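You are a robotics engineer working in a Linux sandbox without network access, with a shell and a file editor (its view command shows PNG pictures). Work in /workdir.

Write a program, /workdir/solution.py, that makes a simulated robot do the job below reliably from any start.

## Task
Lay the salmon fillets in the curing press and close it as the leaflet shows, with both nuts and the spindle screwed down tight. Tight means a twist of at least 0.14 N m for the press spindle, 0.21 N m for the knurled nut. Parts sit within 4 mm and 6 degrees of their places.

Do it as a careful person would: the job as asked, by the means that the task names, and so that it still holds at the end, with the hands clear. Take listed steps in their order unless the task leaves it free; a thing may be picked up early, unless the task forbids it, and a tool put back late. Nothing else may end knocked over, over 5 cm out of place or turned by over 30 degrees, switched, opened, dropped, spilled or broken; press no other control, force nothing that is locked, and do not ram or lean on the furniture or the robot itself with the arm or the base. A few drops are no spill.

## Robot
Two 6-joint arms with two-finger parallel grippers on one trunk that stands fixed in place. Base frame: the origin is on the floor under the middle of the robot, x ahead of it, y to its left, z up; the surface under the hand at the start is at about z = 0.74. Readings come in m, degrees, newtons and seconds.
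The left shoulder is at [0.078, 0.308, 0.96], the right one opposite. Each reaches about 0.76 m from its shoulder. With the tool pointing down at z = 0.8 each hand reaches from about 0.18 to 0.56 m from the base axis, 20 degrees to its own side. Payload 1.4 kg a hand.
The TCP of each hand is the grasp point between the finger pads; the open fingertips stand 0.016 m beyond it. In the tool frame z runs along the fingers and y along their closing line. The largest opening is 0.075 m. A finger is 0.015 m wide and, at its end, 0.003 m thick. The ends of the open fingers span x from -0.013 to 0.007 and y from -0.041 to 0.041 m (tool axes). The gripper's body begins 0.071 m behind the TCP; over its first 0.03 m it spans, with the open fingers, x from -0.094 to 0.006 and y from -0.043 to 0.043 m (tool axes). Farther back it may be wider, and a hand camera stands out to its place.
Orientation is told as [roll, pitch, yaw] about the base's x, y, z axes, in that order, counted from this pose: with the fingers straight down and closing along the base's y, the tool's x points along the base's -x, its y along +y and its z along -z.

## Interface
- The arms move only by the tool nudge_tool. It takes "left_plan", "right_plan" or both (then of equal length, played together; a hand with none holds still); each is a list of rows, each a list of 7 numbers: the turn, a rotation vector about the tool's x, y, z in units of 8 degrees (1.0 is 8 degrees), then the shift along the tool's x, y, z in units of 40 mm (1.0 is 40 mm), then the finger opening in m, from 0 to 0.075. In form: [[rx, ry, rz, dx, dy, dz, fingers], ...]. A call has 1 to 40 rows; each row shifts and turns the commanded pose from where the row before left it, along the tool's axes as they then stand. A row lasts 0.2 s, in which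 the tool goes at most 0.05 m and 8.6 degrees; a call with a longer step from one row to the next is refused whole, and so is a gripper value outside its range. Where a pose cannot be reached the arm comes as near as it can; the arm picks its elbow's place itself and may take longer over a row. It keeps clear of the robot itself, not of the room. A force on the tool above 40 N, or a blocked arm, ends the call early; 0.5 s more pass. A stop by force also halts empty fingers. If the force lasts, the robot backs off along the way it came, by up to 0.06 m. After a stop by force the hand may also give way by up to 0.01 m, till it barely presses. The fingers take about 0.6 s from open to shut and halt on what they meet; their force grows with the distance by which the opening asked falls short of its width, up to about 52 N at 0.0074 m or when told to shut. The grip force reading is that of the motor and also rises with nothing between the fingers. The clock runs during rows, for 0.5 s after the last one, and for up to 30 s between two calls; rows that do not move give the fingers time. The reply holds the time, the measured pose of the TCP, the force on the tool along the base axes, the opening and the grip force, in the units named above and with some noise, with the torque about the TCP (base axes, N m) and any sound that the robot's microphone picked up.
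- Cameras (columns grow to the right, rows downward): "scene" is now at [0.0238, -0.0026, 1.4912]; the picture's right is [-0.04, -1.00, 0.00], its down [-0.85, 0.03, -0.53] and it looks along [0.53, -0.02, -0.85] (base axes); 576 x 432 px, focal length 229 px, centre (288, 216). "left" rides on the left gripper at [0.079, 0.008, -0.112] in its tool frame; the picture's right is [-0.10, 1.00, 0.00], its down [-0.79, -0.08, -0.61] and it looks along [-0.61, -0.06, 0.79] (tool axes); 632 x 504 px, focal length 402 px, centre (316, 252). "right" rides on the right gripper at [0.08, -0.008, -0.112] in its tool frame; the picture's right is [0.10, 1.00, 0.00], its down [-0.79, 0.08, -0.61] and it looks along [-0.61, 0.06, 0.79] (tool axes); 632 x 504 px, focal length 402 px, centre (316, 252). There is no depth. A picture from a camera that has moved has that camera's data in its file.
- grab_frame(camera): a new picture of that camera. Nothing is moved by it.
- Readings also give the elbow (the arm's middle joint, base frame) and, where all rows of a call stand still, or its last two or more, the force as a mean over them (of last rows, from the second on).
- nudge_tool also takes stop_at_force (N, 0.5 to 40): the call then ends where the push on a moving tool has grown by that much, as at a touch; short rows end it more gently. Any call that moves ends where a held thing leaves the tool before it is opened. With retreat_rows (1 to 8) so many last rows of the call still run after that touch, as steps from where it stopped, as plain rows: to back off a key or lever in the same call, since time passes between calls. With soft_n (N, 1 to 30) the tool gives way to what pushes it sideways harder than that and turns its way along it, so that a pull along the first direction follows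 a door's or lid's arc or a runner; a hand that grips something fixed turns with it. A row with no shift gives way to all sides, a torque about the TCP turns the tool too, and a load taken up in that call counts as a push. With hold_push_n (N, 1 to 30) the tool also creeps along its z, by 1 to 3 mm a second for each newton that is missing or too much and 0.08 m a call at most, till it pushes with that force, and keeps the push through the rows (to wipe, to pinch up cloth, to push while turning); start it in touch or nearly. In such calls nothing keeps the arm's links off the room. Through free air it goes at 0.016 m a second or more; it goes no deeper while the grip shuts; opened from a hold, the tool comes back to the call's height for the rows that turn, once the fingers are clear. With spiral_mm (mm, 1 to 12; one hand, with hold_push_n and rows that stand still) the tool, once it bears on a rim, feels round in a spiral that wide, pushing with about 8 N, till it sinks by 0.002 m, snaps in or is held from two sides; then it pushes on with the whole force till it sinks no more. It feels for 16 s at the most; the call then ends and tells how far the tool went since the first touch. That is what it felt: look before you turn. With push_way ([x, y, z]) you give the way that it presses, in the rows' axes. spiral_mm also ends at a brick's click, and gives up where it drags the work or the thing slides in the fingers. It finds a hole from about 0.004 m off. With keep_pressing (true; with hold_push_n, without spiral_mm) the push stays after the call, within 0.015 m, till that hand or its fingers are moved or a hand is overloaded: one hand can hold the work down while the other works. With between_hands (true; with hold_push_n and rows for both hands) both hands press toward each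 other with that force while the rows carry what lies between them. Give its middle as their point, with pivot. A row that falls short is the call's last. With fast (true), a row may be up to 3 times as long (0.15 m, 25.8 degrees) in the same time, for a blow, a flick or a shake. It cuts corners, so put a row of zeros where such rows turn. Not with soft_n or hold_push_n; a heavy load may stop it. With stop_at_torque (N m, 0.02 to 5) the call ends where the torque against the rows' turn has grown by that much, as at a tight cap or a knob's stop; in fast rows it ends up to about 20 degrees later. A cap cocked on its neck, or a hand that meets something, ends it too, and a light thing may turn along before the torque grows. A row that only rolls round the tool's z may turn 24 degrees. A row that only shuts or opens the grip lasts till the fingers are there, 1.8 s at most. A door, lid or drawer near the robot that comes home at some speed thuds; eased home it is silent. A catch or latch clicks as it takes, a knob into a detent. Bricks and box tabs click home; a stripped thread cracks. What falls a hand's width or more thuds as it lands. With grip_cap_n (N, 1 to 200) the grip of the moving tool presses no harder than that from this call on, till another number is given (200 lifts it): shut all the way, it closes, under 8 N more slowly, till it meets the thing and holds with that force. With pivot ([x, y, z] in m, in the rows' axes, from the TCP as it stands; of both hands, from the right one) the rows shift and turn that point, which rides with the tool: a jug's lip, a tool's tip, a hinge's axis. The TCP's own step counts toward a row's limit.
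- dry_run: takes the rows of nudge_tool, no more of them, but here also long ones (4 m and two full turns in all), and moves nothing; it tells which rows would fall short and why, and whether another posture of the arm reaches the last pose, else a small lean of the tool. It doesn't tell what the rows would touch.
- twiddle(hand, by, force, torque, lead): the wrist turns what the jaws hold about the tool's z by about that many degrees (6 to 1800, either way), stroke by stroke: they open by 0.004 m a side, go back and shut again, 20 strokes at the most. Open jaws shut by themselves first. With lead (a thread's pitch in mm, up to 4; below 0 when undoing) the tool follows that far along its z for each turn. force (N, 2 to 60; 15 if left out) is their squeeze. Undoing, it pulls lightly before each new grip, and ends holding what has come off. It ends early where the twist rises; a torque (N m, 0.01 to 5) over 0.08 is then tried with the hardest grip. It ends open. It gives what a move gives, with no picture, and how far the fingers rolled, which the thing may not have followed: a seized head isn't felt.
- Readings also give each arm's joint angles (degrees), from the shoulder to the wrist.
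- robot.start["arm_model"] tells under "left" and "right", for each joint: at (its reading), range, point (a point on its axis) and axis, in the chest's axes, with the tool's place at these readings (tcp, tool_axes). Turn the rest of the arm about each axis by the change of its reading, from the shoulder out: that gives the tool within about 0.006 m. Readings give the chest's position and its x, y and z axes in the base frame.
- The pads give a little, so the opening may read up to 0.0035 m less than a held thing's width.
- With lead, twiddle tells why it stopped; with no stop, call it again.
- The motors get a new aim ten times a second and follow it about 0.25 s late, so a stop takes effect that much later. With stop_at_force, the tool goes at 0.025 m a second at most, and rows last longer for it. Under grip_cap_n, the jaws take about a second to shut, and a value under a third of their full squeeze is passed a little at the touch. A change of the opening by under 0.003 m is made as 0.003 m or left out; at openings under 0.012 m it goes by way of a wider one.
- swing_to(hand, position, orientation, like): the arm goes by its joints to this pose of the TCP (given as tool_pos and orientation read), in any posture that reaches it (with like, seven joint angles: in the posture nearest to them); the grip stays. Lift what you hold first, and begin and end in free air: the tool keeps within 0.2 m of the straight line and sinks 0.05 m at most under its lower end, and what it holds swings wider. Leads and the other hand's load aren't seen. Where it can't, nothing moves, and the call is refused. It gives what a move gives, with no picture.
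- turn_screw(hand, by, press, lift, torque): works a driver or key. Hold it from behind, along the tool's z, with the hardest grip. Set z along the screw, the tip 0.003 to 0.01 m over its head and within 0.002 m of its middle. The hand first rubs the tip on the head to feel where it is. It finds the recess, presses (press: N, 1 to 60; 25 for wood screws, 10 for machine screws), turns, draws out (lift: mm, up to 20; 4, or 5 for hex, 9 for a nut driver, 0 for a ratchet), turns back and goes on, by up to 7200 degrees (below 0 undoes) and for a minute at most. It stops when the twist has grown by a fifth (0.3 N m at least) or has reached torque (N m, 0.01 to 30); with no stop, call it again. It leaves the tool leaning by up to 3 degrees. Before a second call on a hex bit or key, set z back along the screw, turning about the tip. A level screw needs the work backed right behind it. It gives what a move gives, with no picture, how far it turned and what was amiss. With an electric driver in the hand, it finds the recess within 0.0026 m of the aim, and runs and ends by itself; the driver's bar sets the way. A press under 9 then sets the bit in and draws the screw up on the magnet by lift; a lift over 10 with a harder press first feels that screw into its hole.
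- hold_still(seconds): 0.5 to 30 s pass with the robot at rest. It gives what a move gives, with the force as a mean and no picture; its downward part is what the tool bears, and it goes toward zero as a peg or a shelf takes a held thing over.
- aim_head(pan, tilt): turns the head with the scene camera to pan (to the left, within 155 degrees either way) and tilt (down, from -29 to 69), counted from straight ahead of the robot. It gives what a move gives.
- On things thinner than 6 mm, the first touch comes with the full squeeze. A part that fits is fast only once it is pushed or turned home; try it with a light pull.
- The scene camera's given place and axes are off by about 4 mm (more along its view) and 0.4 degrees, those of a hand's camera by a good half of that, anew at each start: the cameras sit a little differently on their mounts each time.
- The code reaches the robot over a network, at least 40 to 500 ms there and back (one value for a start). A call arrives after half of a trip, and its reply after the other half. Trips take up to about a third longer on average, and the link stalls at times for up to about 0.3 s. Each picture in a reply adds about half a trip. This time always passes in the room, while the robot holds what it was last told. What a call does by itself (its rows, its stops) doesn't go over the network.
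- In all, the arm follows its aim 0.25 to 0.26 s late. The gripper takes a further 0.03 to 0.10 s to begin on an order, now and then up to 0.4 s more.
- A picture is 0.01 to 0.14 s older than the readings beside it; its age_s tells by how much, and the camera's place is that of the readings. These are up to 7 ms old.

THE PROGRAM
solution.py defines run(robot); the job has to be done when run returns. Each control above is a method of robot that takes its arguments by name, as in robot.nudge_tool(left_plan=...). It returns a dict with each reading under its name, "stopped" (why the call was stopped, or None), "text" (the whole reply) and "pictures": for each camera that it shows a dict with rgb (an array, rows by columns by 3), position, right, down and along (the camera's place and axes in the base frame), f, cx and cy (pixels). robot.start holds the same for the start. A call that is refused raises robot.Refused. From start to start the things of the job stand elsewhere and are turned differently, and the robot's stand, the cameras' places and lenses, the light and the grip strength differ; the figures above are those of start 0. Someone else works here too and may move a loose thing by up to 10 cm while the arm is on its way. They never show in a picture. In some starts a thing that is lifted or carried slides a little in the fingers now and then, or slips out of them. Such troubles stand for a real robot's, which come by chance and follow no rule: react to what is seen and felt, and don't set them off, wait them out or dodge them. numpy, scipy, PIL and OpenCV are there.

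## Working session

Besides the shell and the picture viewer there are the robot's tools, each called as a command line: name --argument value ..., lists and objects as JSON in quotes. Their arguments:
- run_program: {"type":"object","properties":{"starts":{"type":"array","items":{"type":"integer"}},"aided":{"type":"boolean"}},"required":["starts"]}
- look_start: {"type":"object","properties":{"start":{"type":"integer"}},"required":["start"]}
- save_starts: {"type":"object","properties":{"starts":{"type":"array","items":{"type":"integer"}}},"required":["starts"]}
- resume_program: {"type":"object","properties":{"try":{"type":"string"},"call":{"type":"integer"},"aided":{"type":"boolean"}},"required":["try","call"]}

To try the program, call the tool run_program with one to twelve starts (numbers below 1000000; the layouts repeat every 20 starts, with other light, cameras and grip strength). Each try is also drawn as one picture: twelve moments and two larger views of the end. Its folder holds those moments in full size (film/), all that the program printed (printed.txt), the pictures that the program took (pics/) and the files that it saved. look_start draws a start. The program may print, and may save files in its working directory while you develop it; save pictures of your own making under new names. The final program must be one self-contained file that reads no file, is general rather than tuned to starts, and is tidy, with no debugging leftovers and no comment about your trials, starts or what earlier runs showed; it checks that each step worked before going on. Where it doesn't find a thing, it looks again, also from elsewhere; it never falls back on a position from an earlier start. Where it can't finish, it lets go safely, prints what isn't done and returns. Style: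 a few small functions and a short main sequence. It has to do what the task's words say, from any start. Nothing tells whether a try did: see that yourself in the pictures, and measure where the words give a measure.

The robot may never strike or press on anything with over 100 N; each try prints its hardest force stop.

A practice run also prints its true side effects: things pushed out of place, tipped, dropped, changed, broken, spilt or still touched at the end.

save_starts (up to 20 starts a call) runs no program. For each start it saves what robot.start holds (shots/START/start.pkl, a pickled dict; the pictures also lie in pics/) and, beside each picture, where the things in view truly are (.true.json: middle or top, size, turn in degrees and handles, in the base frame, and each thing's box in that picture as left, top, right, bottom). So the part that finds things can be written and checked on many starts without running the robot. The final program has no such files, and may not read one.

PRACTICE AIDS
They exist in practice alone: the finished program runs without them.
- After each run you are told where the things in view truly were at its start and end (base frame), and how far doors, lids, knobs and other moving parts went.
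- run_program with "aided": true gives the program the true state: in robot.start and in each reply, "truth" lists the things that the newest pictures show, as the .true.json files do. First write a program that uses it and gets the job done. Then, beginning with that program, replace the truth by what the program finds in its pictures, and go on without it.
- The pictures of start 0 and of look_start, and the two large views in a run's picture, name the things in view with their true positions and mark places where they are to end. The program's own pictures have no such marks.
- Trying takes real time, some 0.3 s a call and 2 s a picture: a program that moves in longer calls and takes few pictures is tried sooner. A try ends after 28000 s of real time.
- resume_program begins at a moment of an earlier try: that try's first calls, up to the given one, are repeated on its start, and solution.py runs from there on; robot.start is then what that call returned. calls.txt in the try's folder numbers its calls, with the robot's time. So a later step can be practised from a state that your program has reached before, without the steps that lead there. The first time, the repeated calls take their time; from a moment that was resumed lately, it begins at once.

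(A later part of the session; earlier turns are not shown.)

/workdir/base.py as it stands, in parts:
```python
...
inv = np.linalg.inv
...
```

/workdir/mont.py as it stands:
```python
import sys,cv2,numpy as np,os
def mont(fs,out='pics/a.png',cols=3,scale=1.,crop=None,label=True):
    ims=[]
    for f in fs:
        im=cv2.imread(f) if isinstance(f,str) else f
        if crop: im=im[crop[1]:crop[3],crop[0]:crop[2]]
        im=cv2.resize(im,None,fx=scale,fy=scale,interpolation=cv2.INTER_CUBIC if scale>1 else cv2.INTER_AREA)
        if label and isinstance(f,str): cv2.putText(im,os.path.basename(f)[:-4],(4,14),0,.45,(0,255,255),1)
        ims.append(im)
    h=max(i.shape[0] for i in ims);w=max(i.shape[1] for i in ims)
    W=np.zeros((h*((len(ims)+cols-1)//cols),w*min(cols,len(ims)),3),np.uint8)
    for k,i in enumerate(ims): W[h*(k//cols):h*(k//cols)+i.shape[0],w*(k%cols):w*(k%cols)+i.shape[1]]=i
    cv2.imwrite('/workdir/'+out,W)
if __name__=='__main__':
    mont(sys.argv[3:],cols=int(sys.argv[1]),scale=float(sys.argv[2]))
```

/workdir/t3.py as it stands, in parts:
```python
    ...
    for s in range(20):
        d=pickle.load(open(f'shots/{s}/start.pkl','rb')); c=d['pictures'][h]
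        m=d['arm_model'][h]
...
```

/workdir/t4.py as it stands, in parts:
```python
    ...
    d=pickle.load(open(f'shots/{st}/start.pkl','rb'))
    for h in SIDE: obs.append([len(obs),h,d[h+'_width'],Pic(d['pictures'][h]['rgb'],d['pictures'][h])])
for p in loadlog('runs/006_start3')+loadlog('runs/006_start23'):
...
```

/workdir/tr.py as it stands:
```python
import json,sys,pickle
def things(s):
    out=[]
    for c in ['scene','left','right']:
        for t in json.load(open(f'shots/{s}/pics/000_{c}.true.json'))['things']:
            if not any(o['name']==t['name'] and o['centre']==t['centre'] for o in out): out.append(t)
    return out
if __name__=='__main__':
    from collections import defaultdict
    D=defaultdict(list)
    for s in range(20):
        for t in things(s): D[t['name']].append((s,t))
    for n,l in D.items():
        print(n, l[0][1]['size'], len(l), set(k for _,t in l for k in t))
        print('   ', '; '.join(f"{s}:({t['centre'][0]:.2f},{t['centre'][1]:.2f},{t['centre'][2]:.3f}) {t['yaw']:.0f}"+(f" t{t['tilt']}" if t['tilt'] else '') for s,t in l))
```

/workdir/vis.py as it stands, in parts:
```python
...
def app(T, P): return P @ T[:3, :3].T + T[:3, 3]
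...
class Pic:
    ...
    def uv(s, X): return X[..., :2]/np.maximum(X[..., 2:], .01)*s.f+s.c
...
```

View /workdir/pics/a.png

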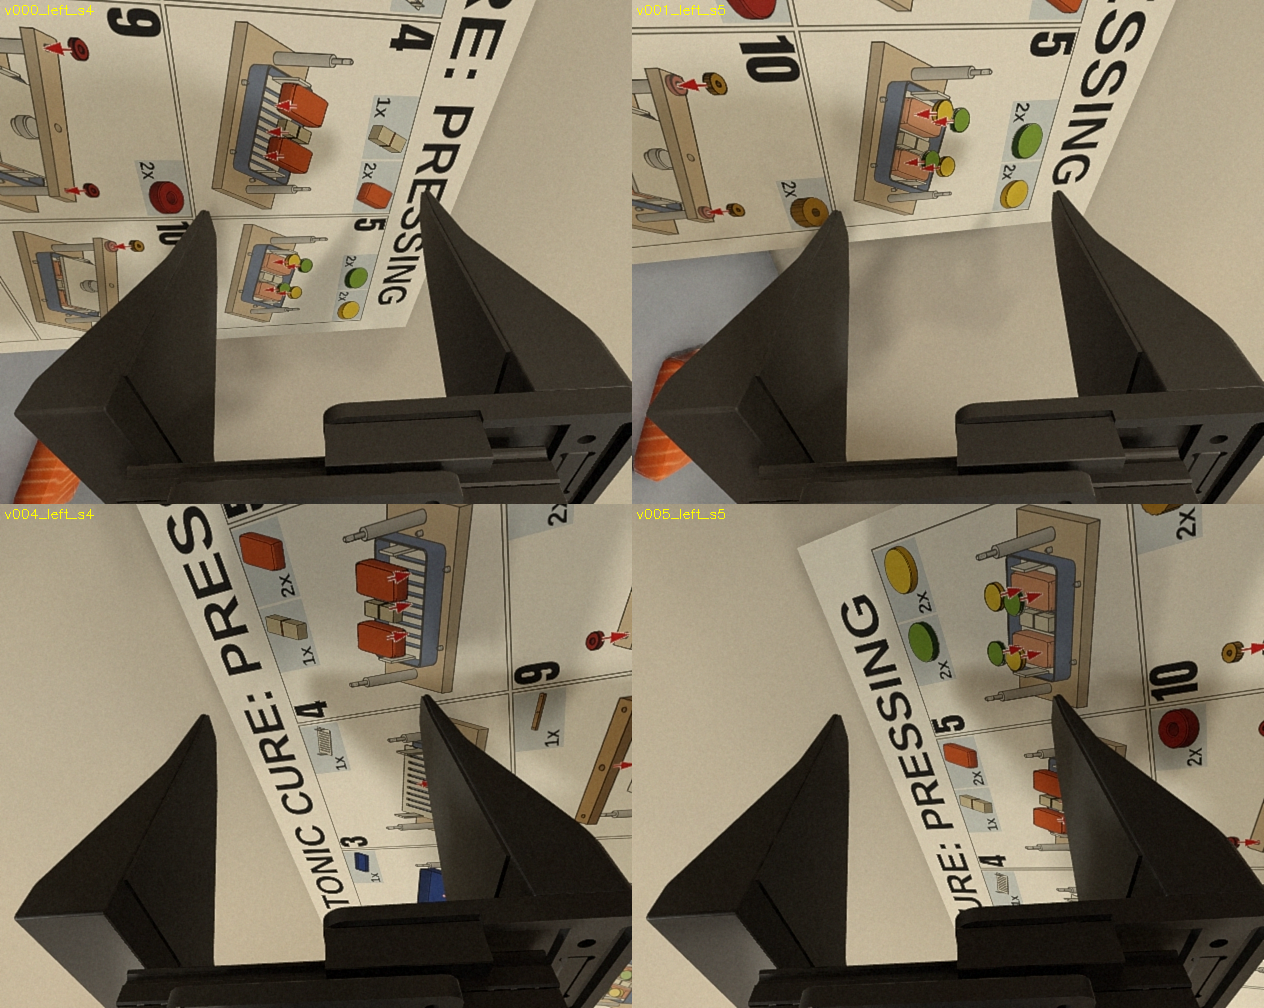

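```bash
cd /workdir && cat > t8.py <<'E'
import cv2,numpy as np
for n,box,r in (('v000_left_s4',(200,10,370,220),cv2.ROTATE_90_COUNTERCLOCKWISE),('v001_left_s5',(210,25,380,225),cv2.ROTATE_90_COUNTERCLOCKWISE)):
    im=cv2.imread(f'runs/005_start3/{n}.png')[box[1]:box[3],box[0]:box[2]]
    im=cv2.rotate(cv2.resize(im,None,fx=6,fy=6,interpolation=cv2.INTER_LANCZOS4),r)
    cv2.imwrite(f'pics/{n[-2:]}.png',im); print(im.shape)
E
python3 t8.py
```

```text
(1020, 1260, 3)
(1020, 1200, 3)
```

View /workdir/pics/s4.png

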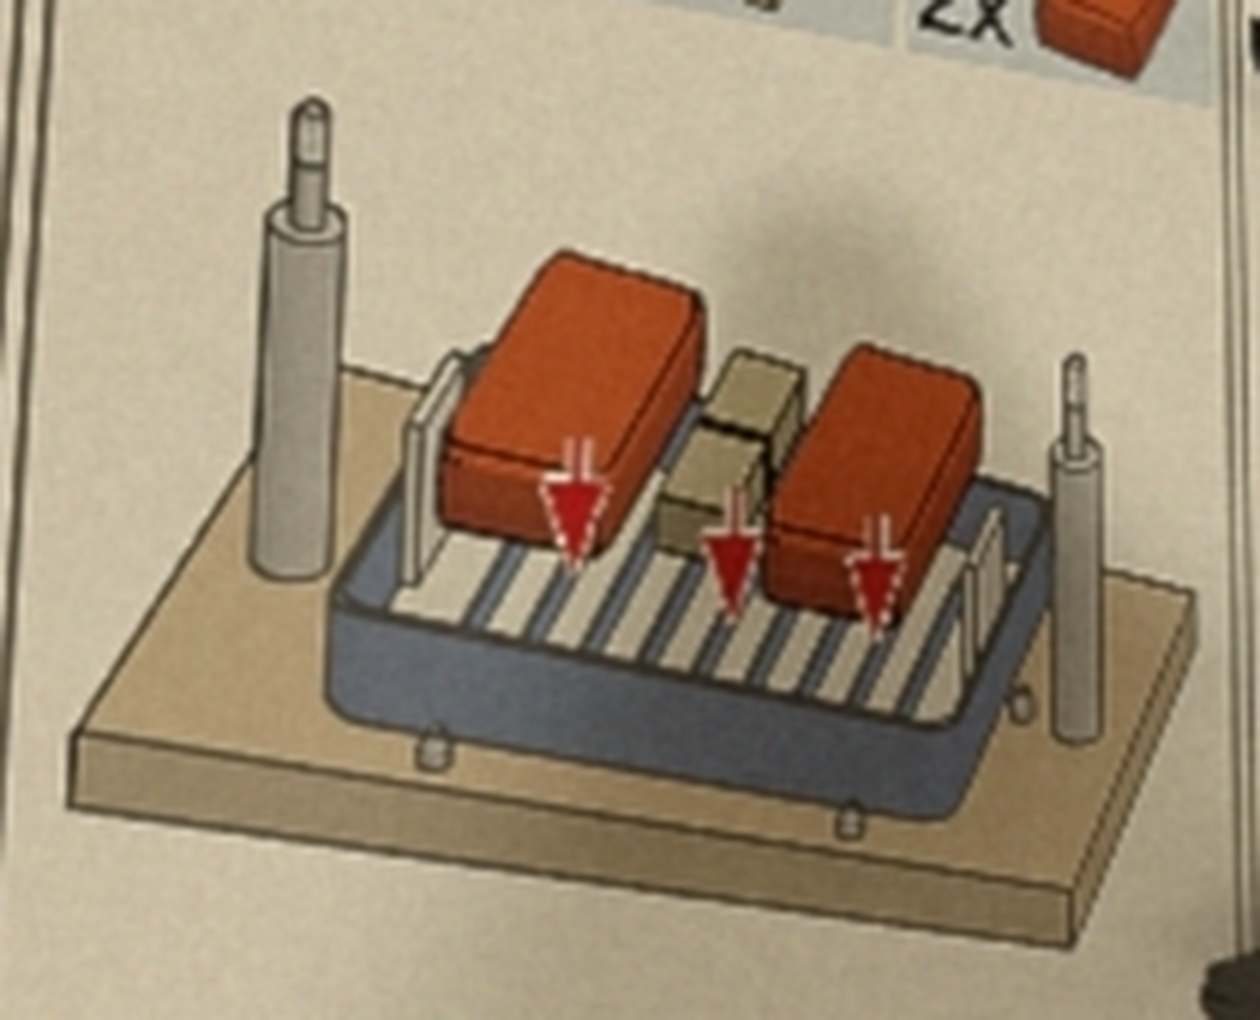

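View /workdir/pics/s5.png

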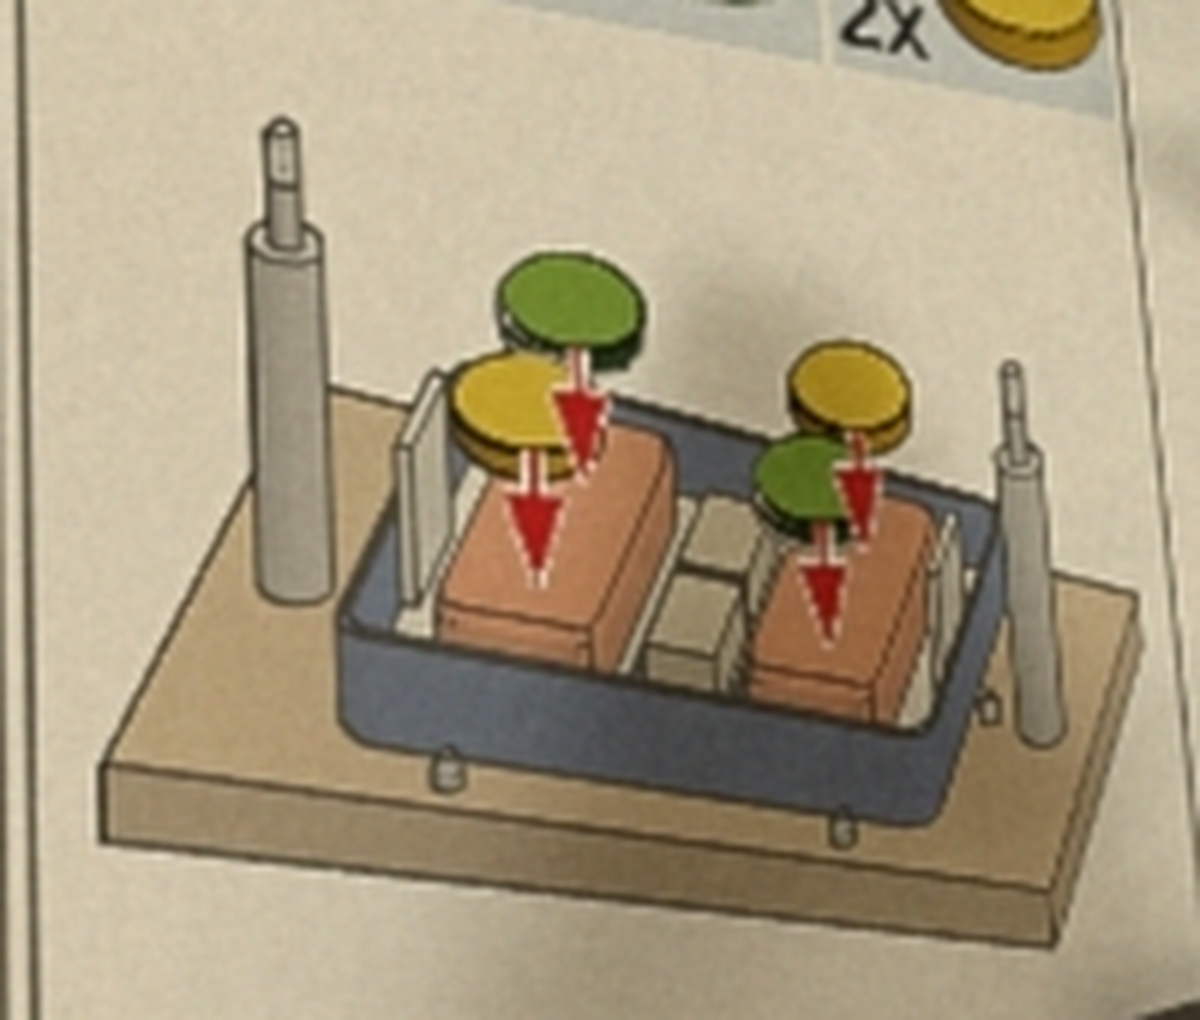

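```bash
cd /workdir && cat > t8.py <<'E'
import cv2,numpy as np
from scipy.optimize import least_squares
np.set_printoptions(precision=1,suppress=True)
def fitP(L):
    X=np.array([[*a,1] for a,b in L]);U=np.array([b for a,b in L],float)
    A=np.vstack([np.c_[X,0*X,-U[:,:1]*X[:,:3]],np.c_[0*X,X,-U[:,1:]*X[:,:3]]]); p=np.linalg.lstsq(A,U.T.ravel(),rcond=None)[0]; P=np.r_[p,1].reshape(3,4)
    print('res',np.abs(pr(P,X[:,:3])-U).max(1)); return P
def pr(P,X):
    h=np.atleast_2d(X)@P[:,:3].T+P[:,3]; return h[:,:2]/h[:,2:]
def back(P,u,z): return least_squares(lambda x:(pr(P,np.r_[x,z])-u)[0],[0,0]).x
L5=[((-140,-75,22.5),(105,762)),((-140,-75,4.5),(103,841)),((140,-75,22.5),(1053,889)),((140,-75,4.5),(1053,948)),((140,75,22.5),(1138,595)),((-118,0,128.3),(285,240)),((-118,0,22.5),(296,583)),((118,0,128.3),(1019,460)),((118,0,22.5),(1041,732)),((-60,-64.6,22.5),(448,782)),((60,-64.6,22.5),(843,840)),((97.6,0,22.5),(990,718))]
P=fitP(L5)
for n,u in (('lf',(538,588)),('lb',(583,483)),('rf',(829,648)),('rb',(864,550))): print(n,[back(P,u,z) for z in (59,61,64)])
for n,u in (('lf',(525,400)),('lb',(572,300)),('rf',(815,474)),('rb',(850,385))): print(n,[back(P,u,z) for z in (105,110,115,120)])
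for u in ((440,601),(592,627),(752,664),(872,684),(668,440),(933,515)): print(u,[back(P,u,z) for z in (57,59)])
for u in ((645,645),(715,655),(712,497),(768,507)): print(u,[back(P,u,z) for z in (49,51)])
im=cv2.imread('pics/s5.png')
def poly(P,X,c): cv2.polylines(im,[pr(P,X).round().astype(np.int32)],True,c,1)
for s in (-1,1):
    poly(P,np.array([[s*44+a*24.5,b*48,59] for a,b in ((1,1),(-1,1),(-1,-1),(1,-1))]),(0,255,0))
    t=np.linspace(0,6.28,30)
    for y in (-23,23): poly(P,np.c_[s*44+21*np.cos(t),y+21*np.sin(t),0*t+113],(255,0,255))
    poly(P,np.array([[s*84.2,y,z] for y,z in ((-16,33),(16,33),(16,83),(-16,83))]),(0,255,255))
poly(P,np.array([[a*11,b*35,51] for a,b in ((1,1),(-1,1),(-1,-1),(1,-1))]),(0,255,0))
poly(P,np.array([[a*92,b*59,58.5] for a,b in ((1,1),(-1,1),(-1,-1),(1,-1))]),(0,255,0))
cv2.imwrite('pics/a.png',im)
L4=[((-140,-75,22.5),(77,733)),((-140,-75,4.5),(72,808)),((140,-75,22.5),(1071,887)),((140,-75,4.5),(1072,946)),((140,75,22.5),(1195,595)),((-118,0,128.3),(306,219)),((-118,0,22.5),(291,560)),((118,0,128.3),(1076,452)),((118,0,22.5),(1079,728)),((-60,-64.6,22.5),(433,762)),((60,-64.6,22.5),(849,832)),((97.6,0,22.5),(1020,714))]
P=fitP(L4)
for n,u in (('l',(574,578)),('m',(732,622)),('r',(876,642))): print(n,[back(P,u,z) for z in (33,36,39)])
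E
python3 t8.py
```

```text
res [4.9 8.3 5.  5.3 0.8 1.4 1.1 2.  2.1 3.2 1.6 1.8]
lf [array([-44.5, -27.2]), array([-43.8, -29.6]), array([-42.6, -33.2])]
lb [array([-44.3,  19.1]), array([-43.5,  16.7]), array([-42.4,  13.1])]
rf [array([ 47.5, -26.7]), array([ 48.3, -29.1]), array([ 49.5, -32.7])]
rb [array([47.7, 20.2]), array([48.4, 17.8]), array([49.6, 14.2])]
lf [array([-51.7,  -8.4]), array([-49.8, -14.4]), array([-47.9, -20.4]), array([-46.1, -26.4])]
lb [array([-50.9,  38.4]), array([-49. ,  32.4]), array([-47.2,  26.4]), array([-45.3,  20.5])]
rf [array([40.5, -6.6]), array([ 42.4, -12.6]), array([ 44.3, -18.6]), array([ 46.2, -24.6])]
rb [array([41.1, 38.4]), array([43.1, 32.4]), array([45. , 26.4]), array([46.9, 20.5])]
(440, 601) [array([-68.9, -37.6]), array([-68.1, -40. ])]
(592, 627) [array([-26.4, -35.8]), array([-25.7, -38.2])]
(752, 664) [array([ 24.2, -37.9]), array([ 25. , -40.3])]
(872, 684) [array([ 65.1, -36.1]), array([ 65.9, -38.6])]
(668, 440) [array([-26.3,  48.5]), array([-25.6,  46.1])]
(933, 515) [array([66.3, 46.7]), array([67. , 44.3])]
(645, 645) [array([-12.6, -29.2]), array([-11.9, -31.6])]
(715, 655) [array([  8.9, -27.5]), array([  9.7, -30. ])]
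(712, 497) [array([-10. ,  38.7]), array([-9.2, 36.3])]
(768, 507) [array([ 8.1, 40.6]), array([ 8.8, 38.2])]
res [3.2 7.3 5.1 4.5 0.3 0.9 1.6 2.1 1.7 2.3 1.4 2.2]
l [array([-46.5,   4.2]), array([-45.4,   0.6]), array([-44.2,  -3.1])]
m [array([0.8, 0.6]), array([ 2. , -3.1]), array([ 3.1, -6.7])]
r [array([45. ,  5.6]), array([46.2,  1.9]), array([47.3, -1.7])]
```

View /workdir/pics/a.png

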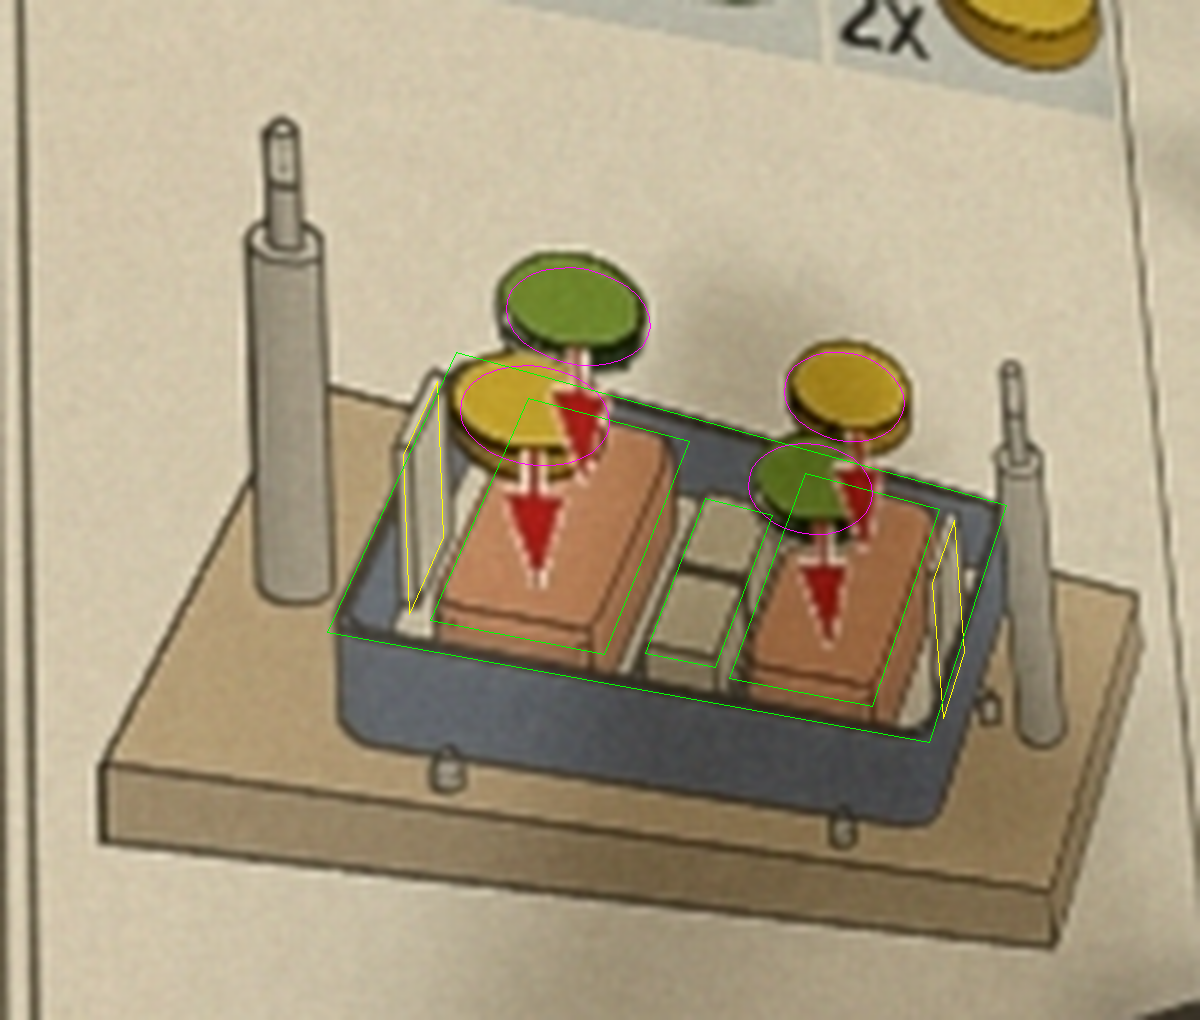

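```bash
cd /workdir; python3 -c "
from mont import mont
import glob
mont([glob.glob(f'runs/005_start3/v0{i}*')[0] for i in (20,21,25,26,27,23,19,17)],cols=2,scale=1.25,crop=(30,0,600,300))"
```

```text
(no output)
```

View /workdir/pics/a.png

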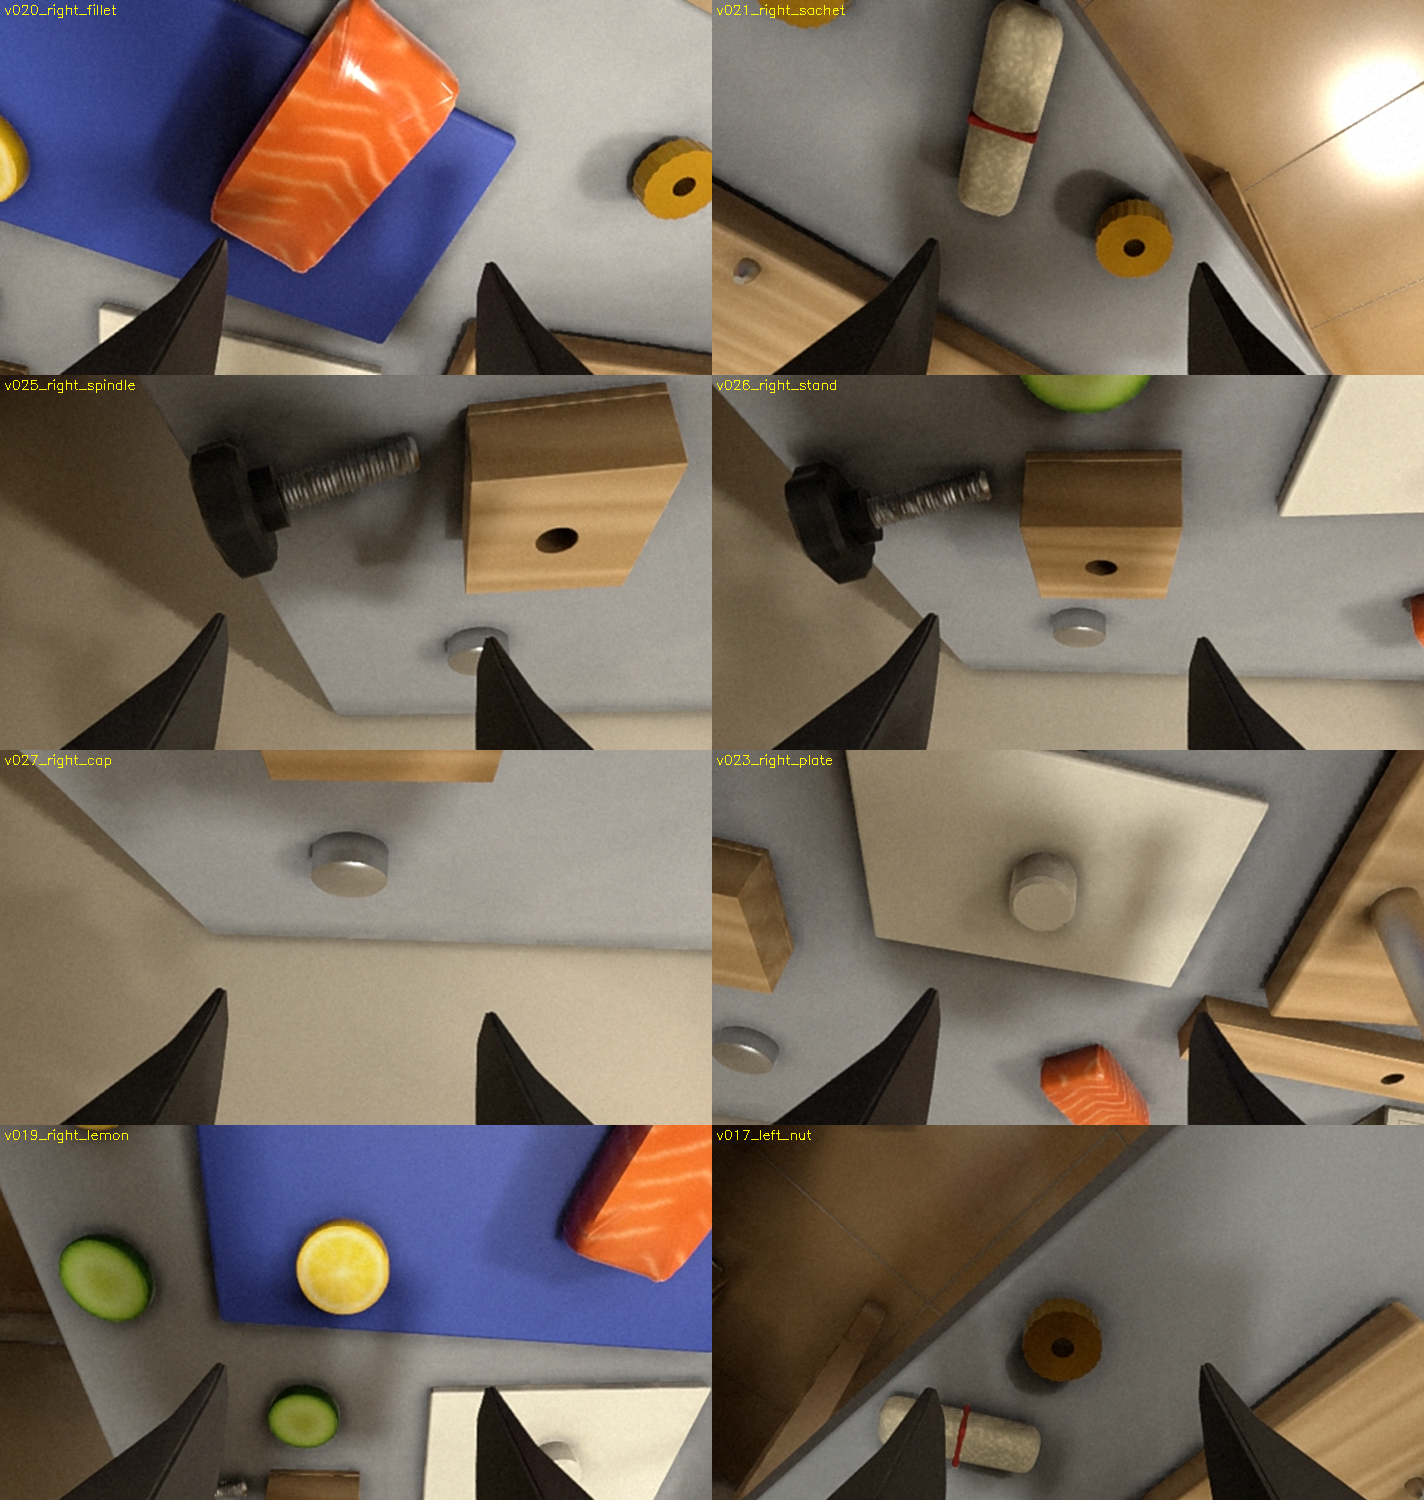

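```bash
cd /workdir && cat > t9.py <<'E'
from vis import *
from mont import mont
from tr import things
ims=[]
for s in range(20):
    st=pickle.load(open(f'shots/{s}/start.pkl','rb')); c=st['pictures']['scene']; p=Pic(c['rgb'],c)
    y,x=np.meshgrid(np.arange(.62,-.62,-.0028),np.arange(.92,.25,-.0028))
    u=p.uv(app(inv(p.T),np.dstack([x,y,0*x+.748]))).astype(np.float32)
    im=cv2.remap(c['rgb'][...,::-1],u[...,0],u[...,1],cv2.INTER_CUBIC)
    cv2.putText(im,str(s),(3,15),0,.6,(0,255,255),2); ims.append(im)
mont(ims,cols=4)
E
python3 t9.py
```

```text
(no output)
```

View /workdir/pics/a.png

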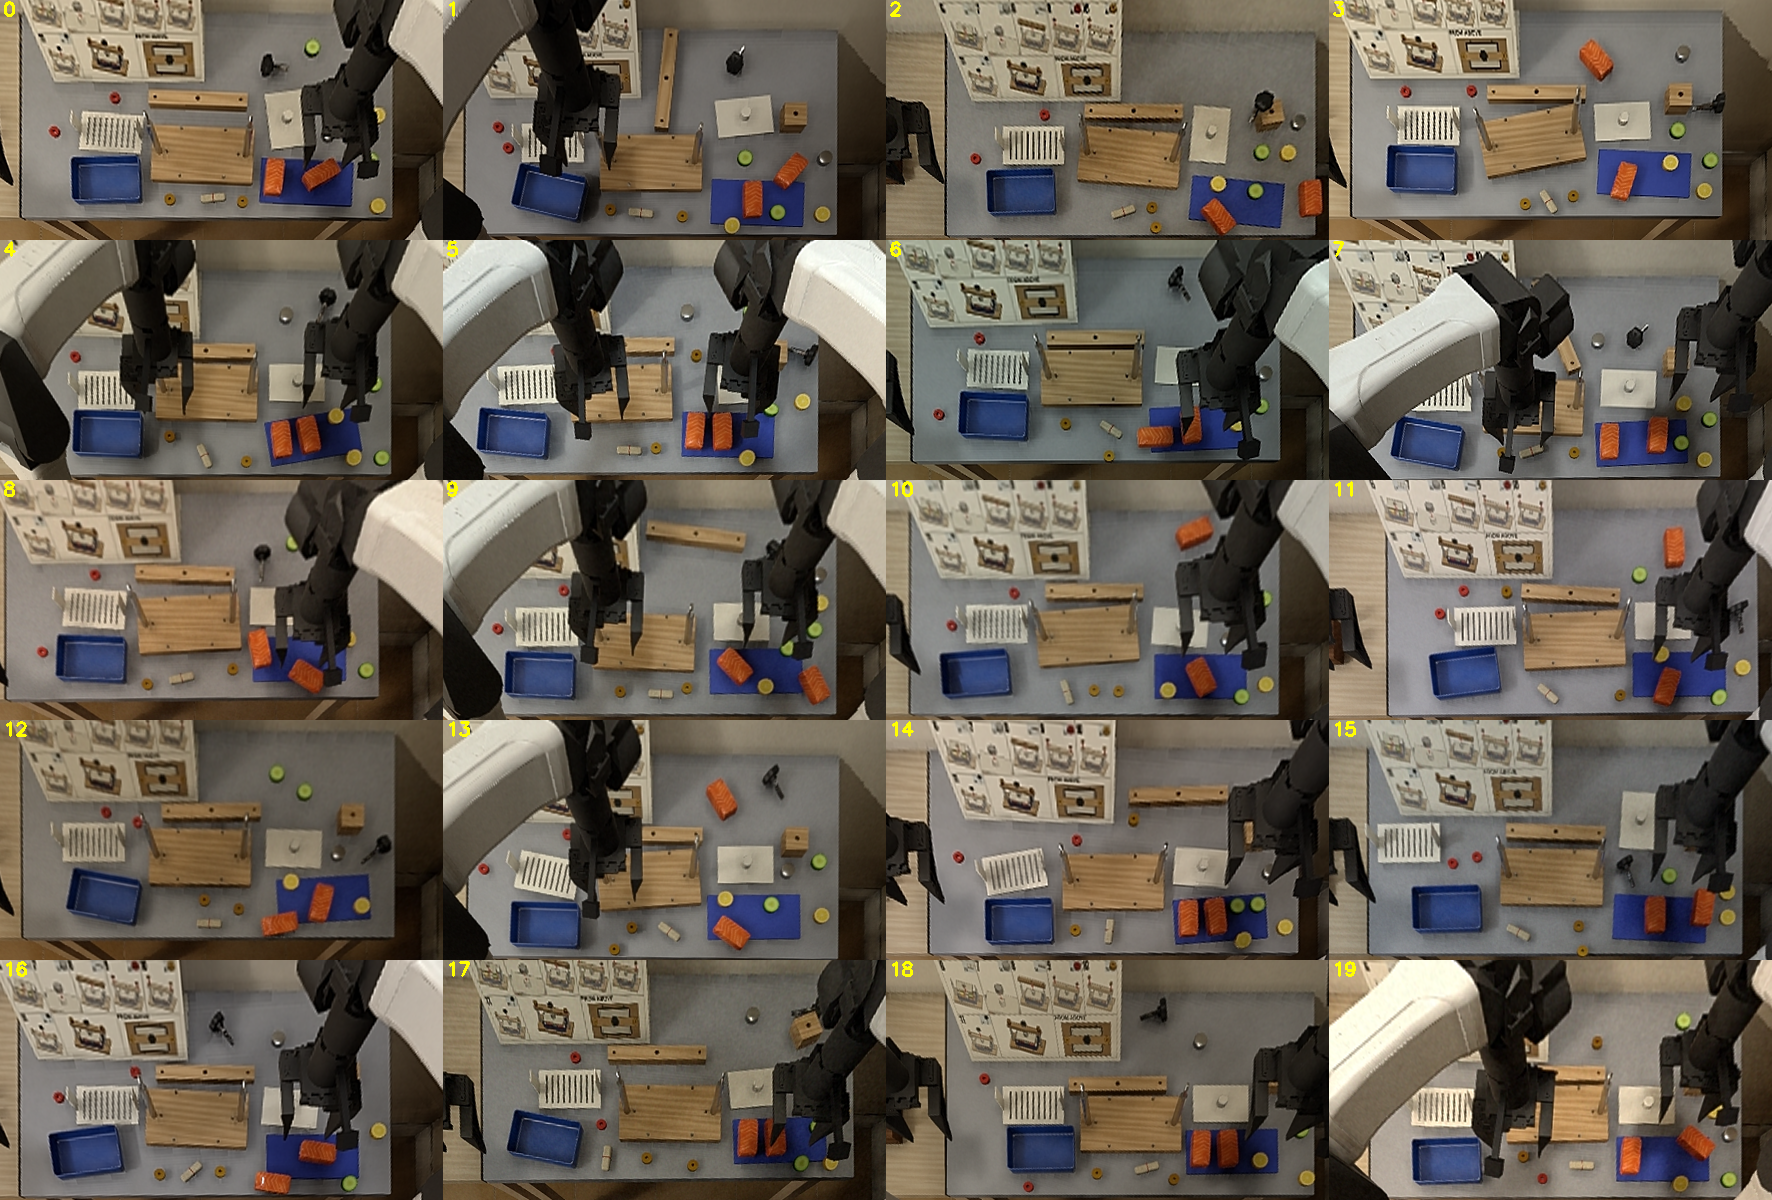

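```bash
cd /workdir && python3 mont.py 2 1.0 runs/006_start3/*grip*.png
```

```text
(no output)
```

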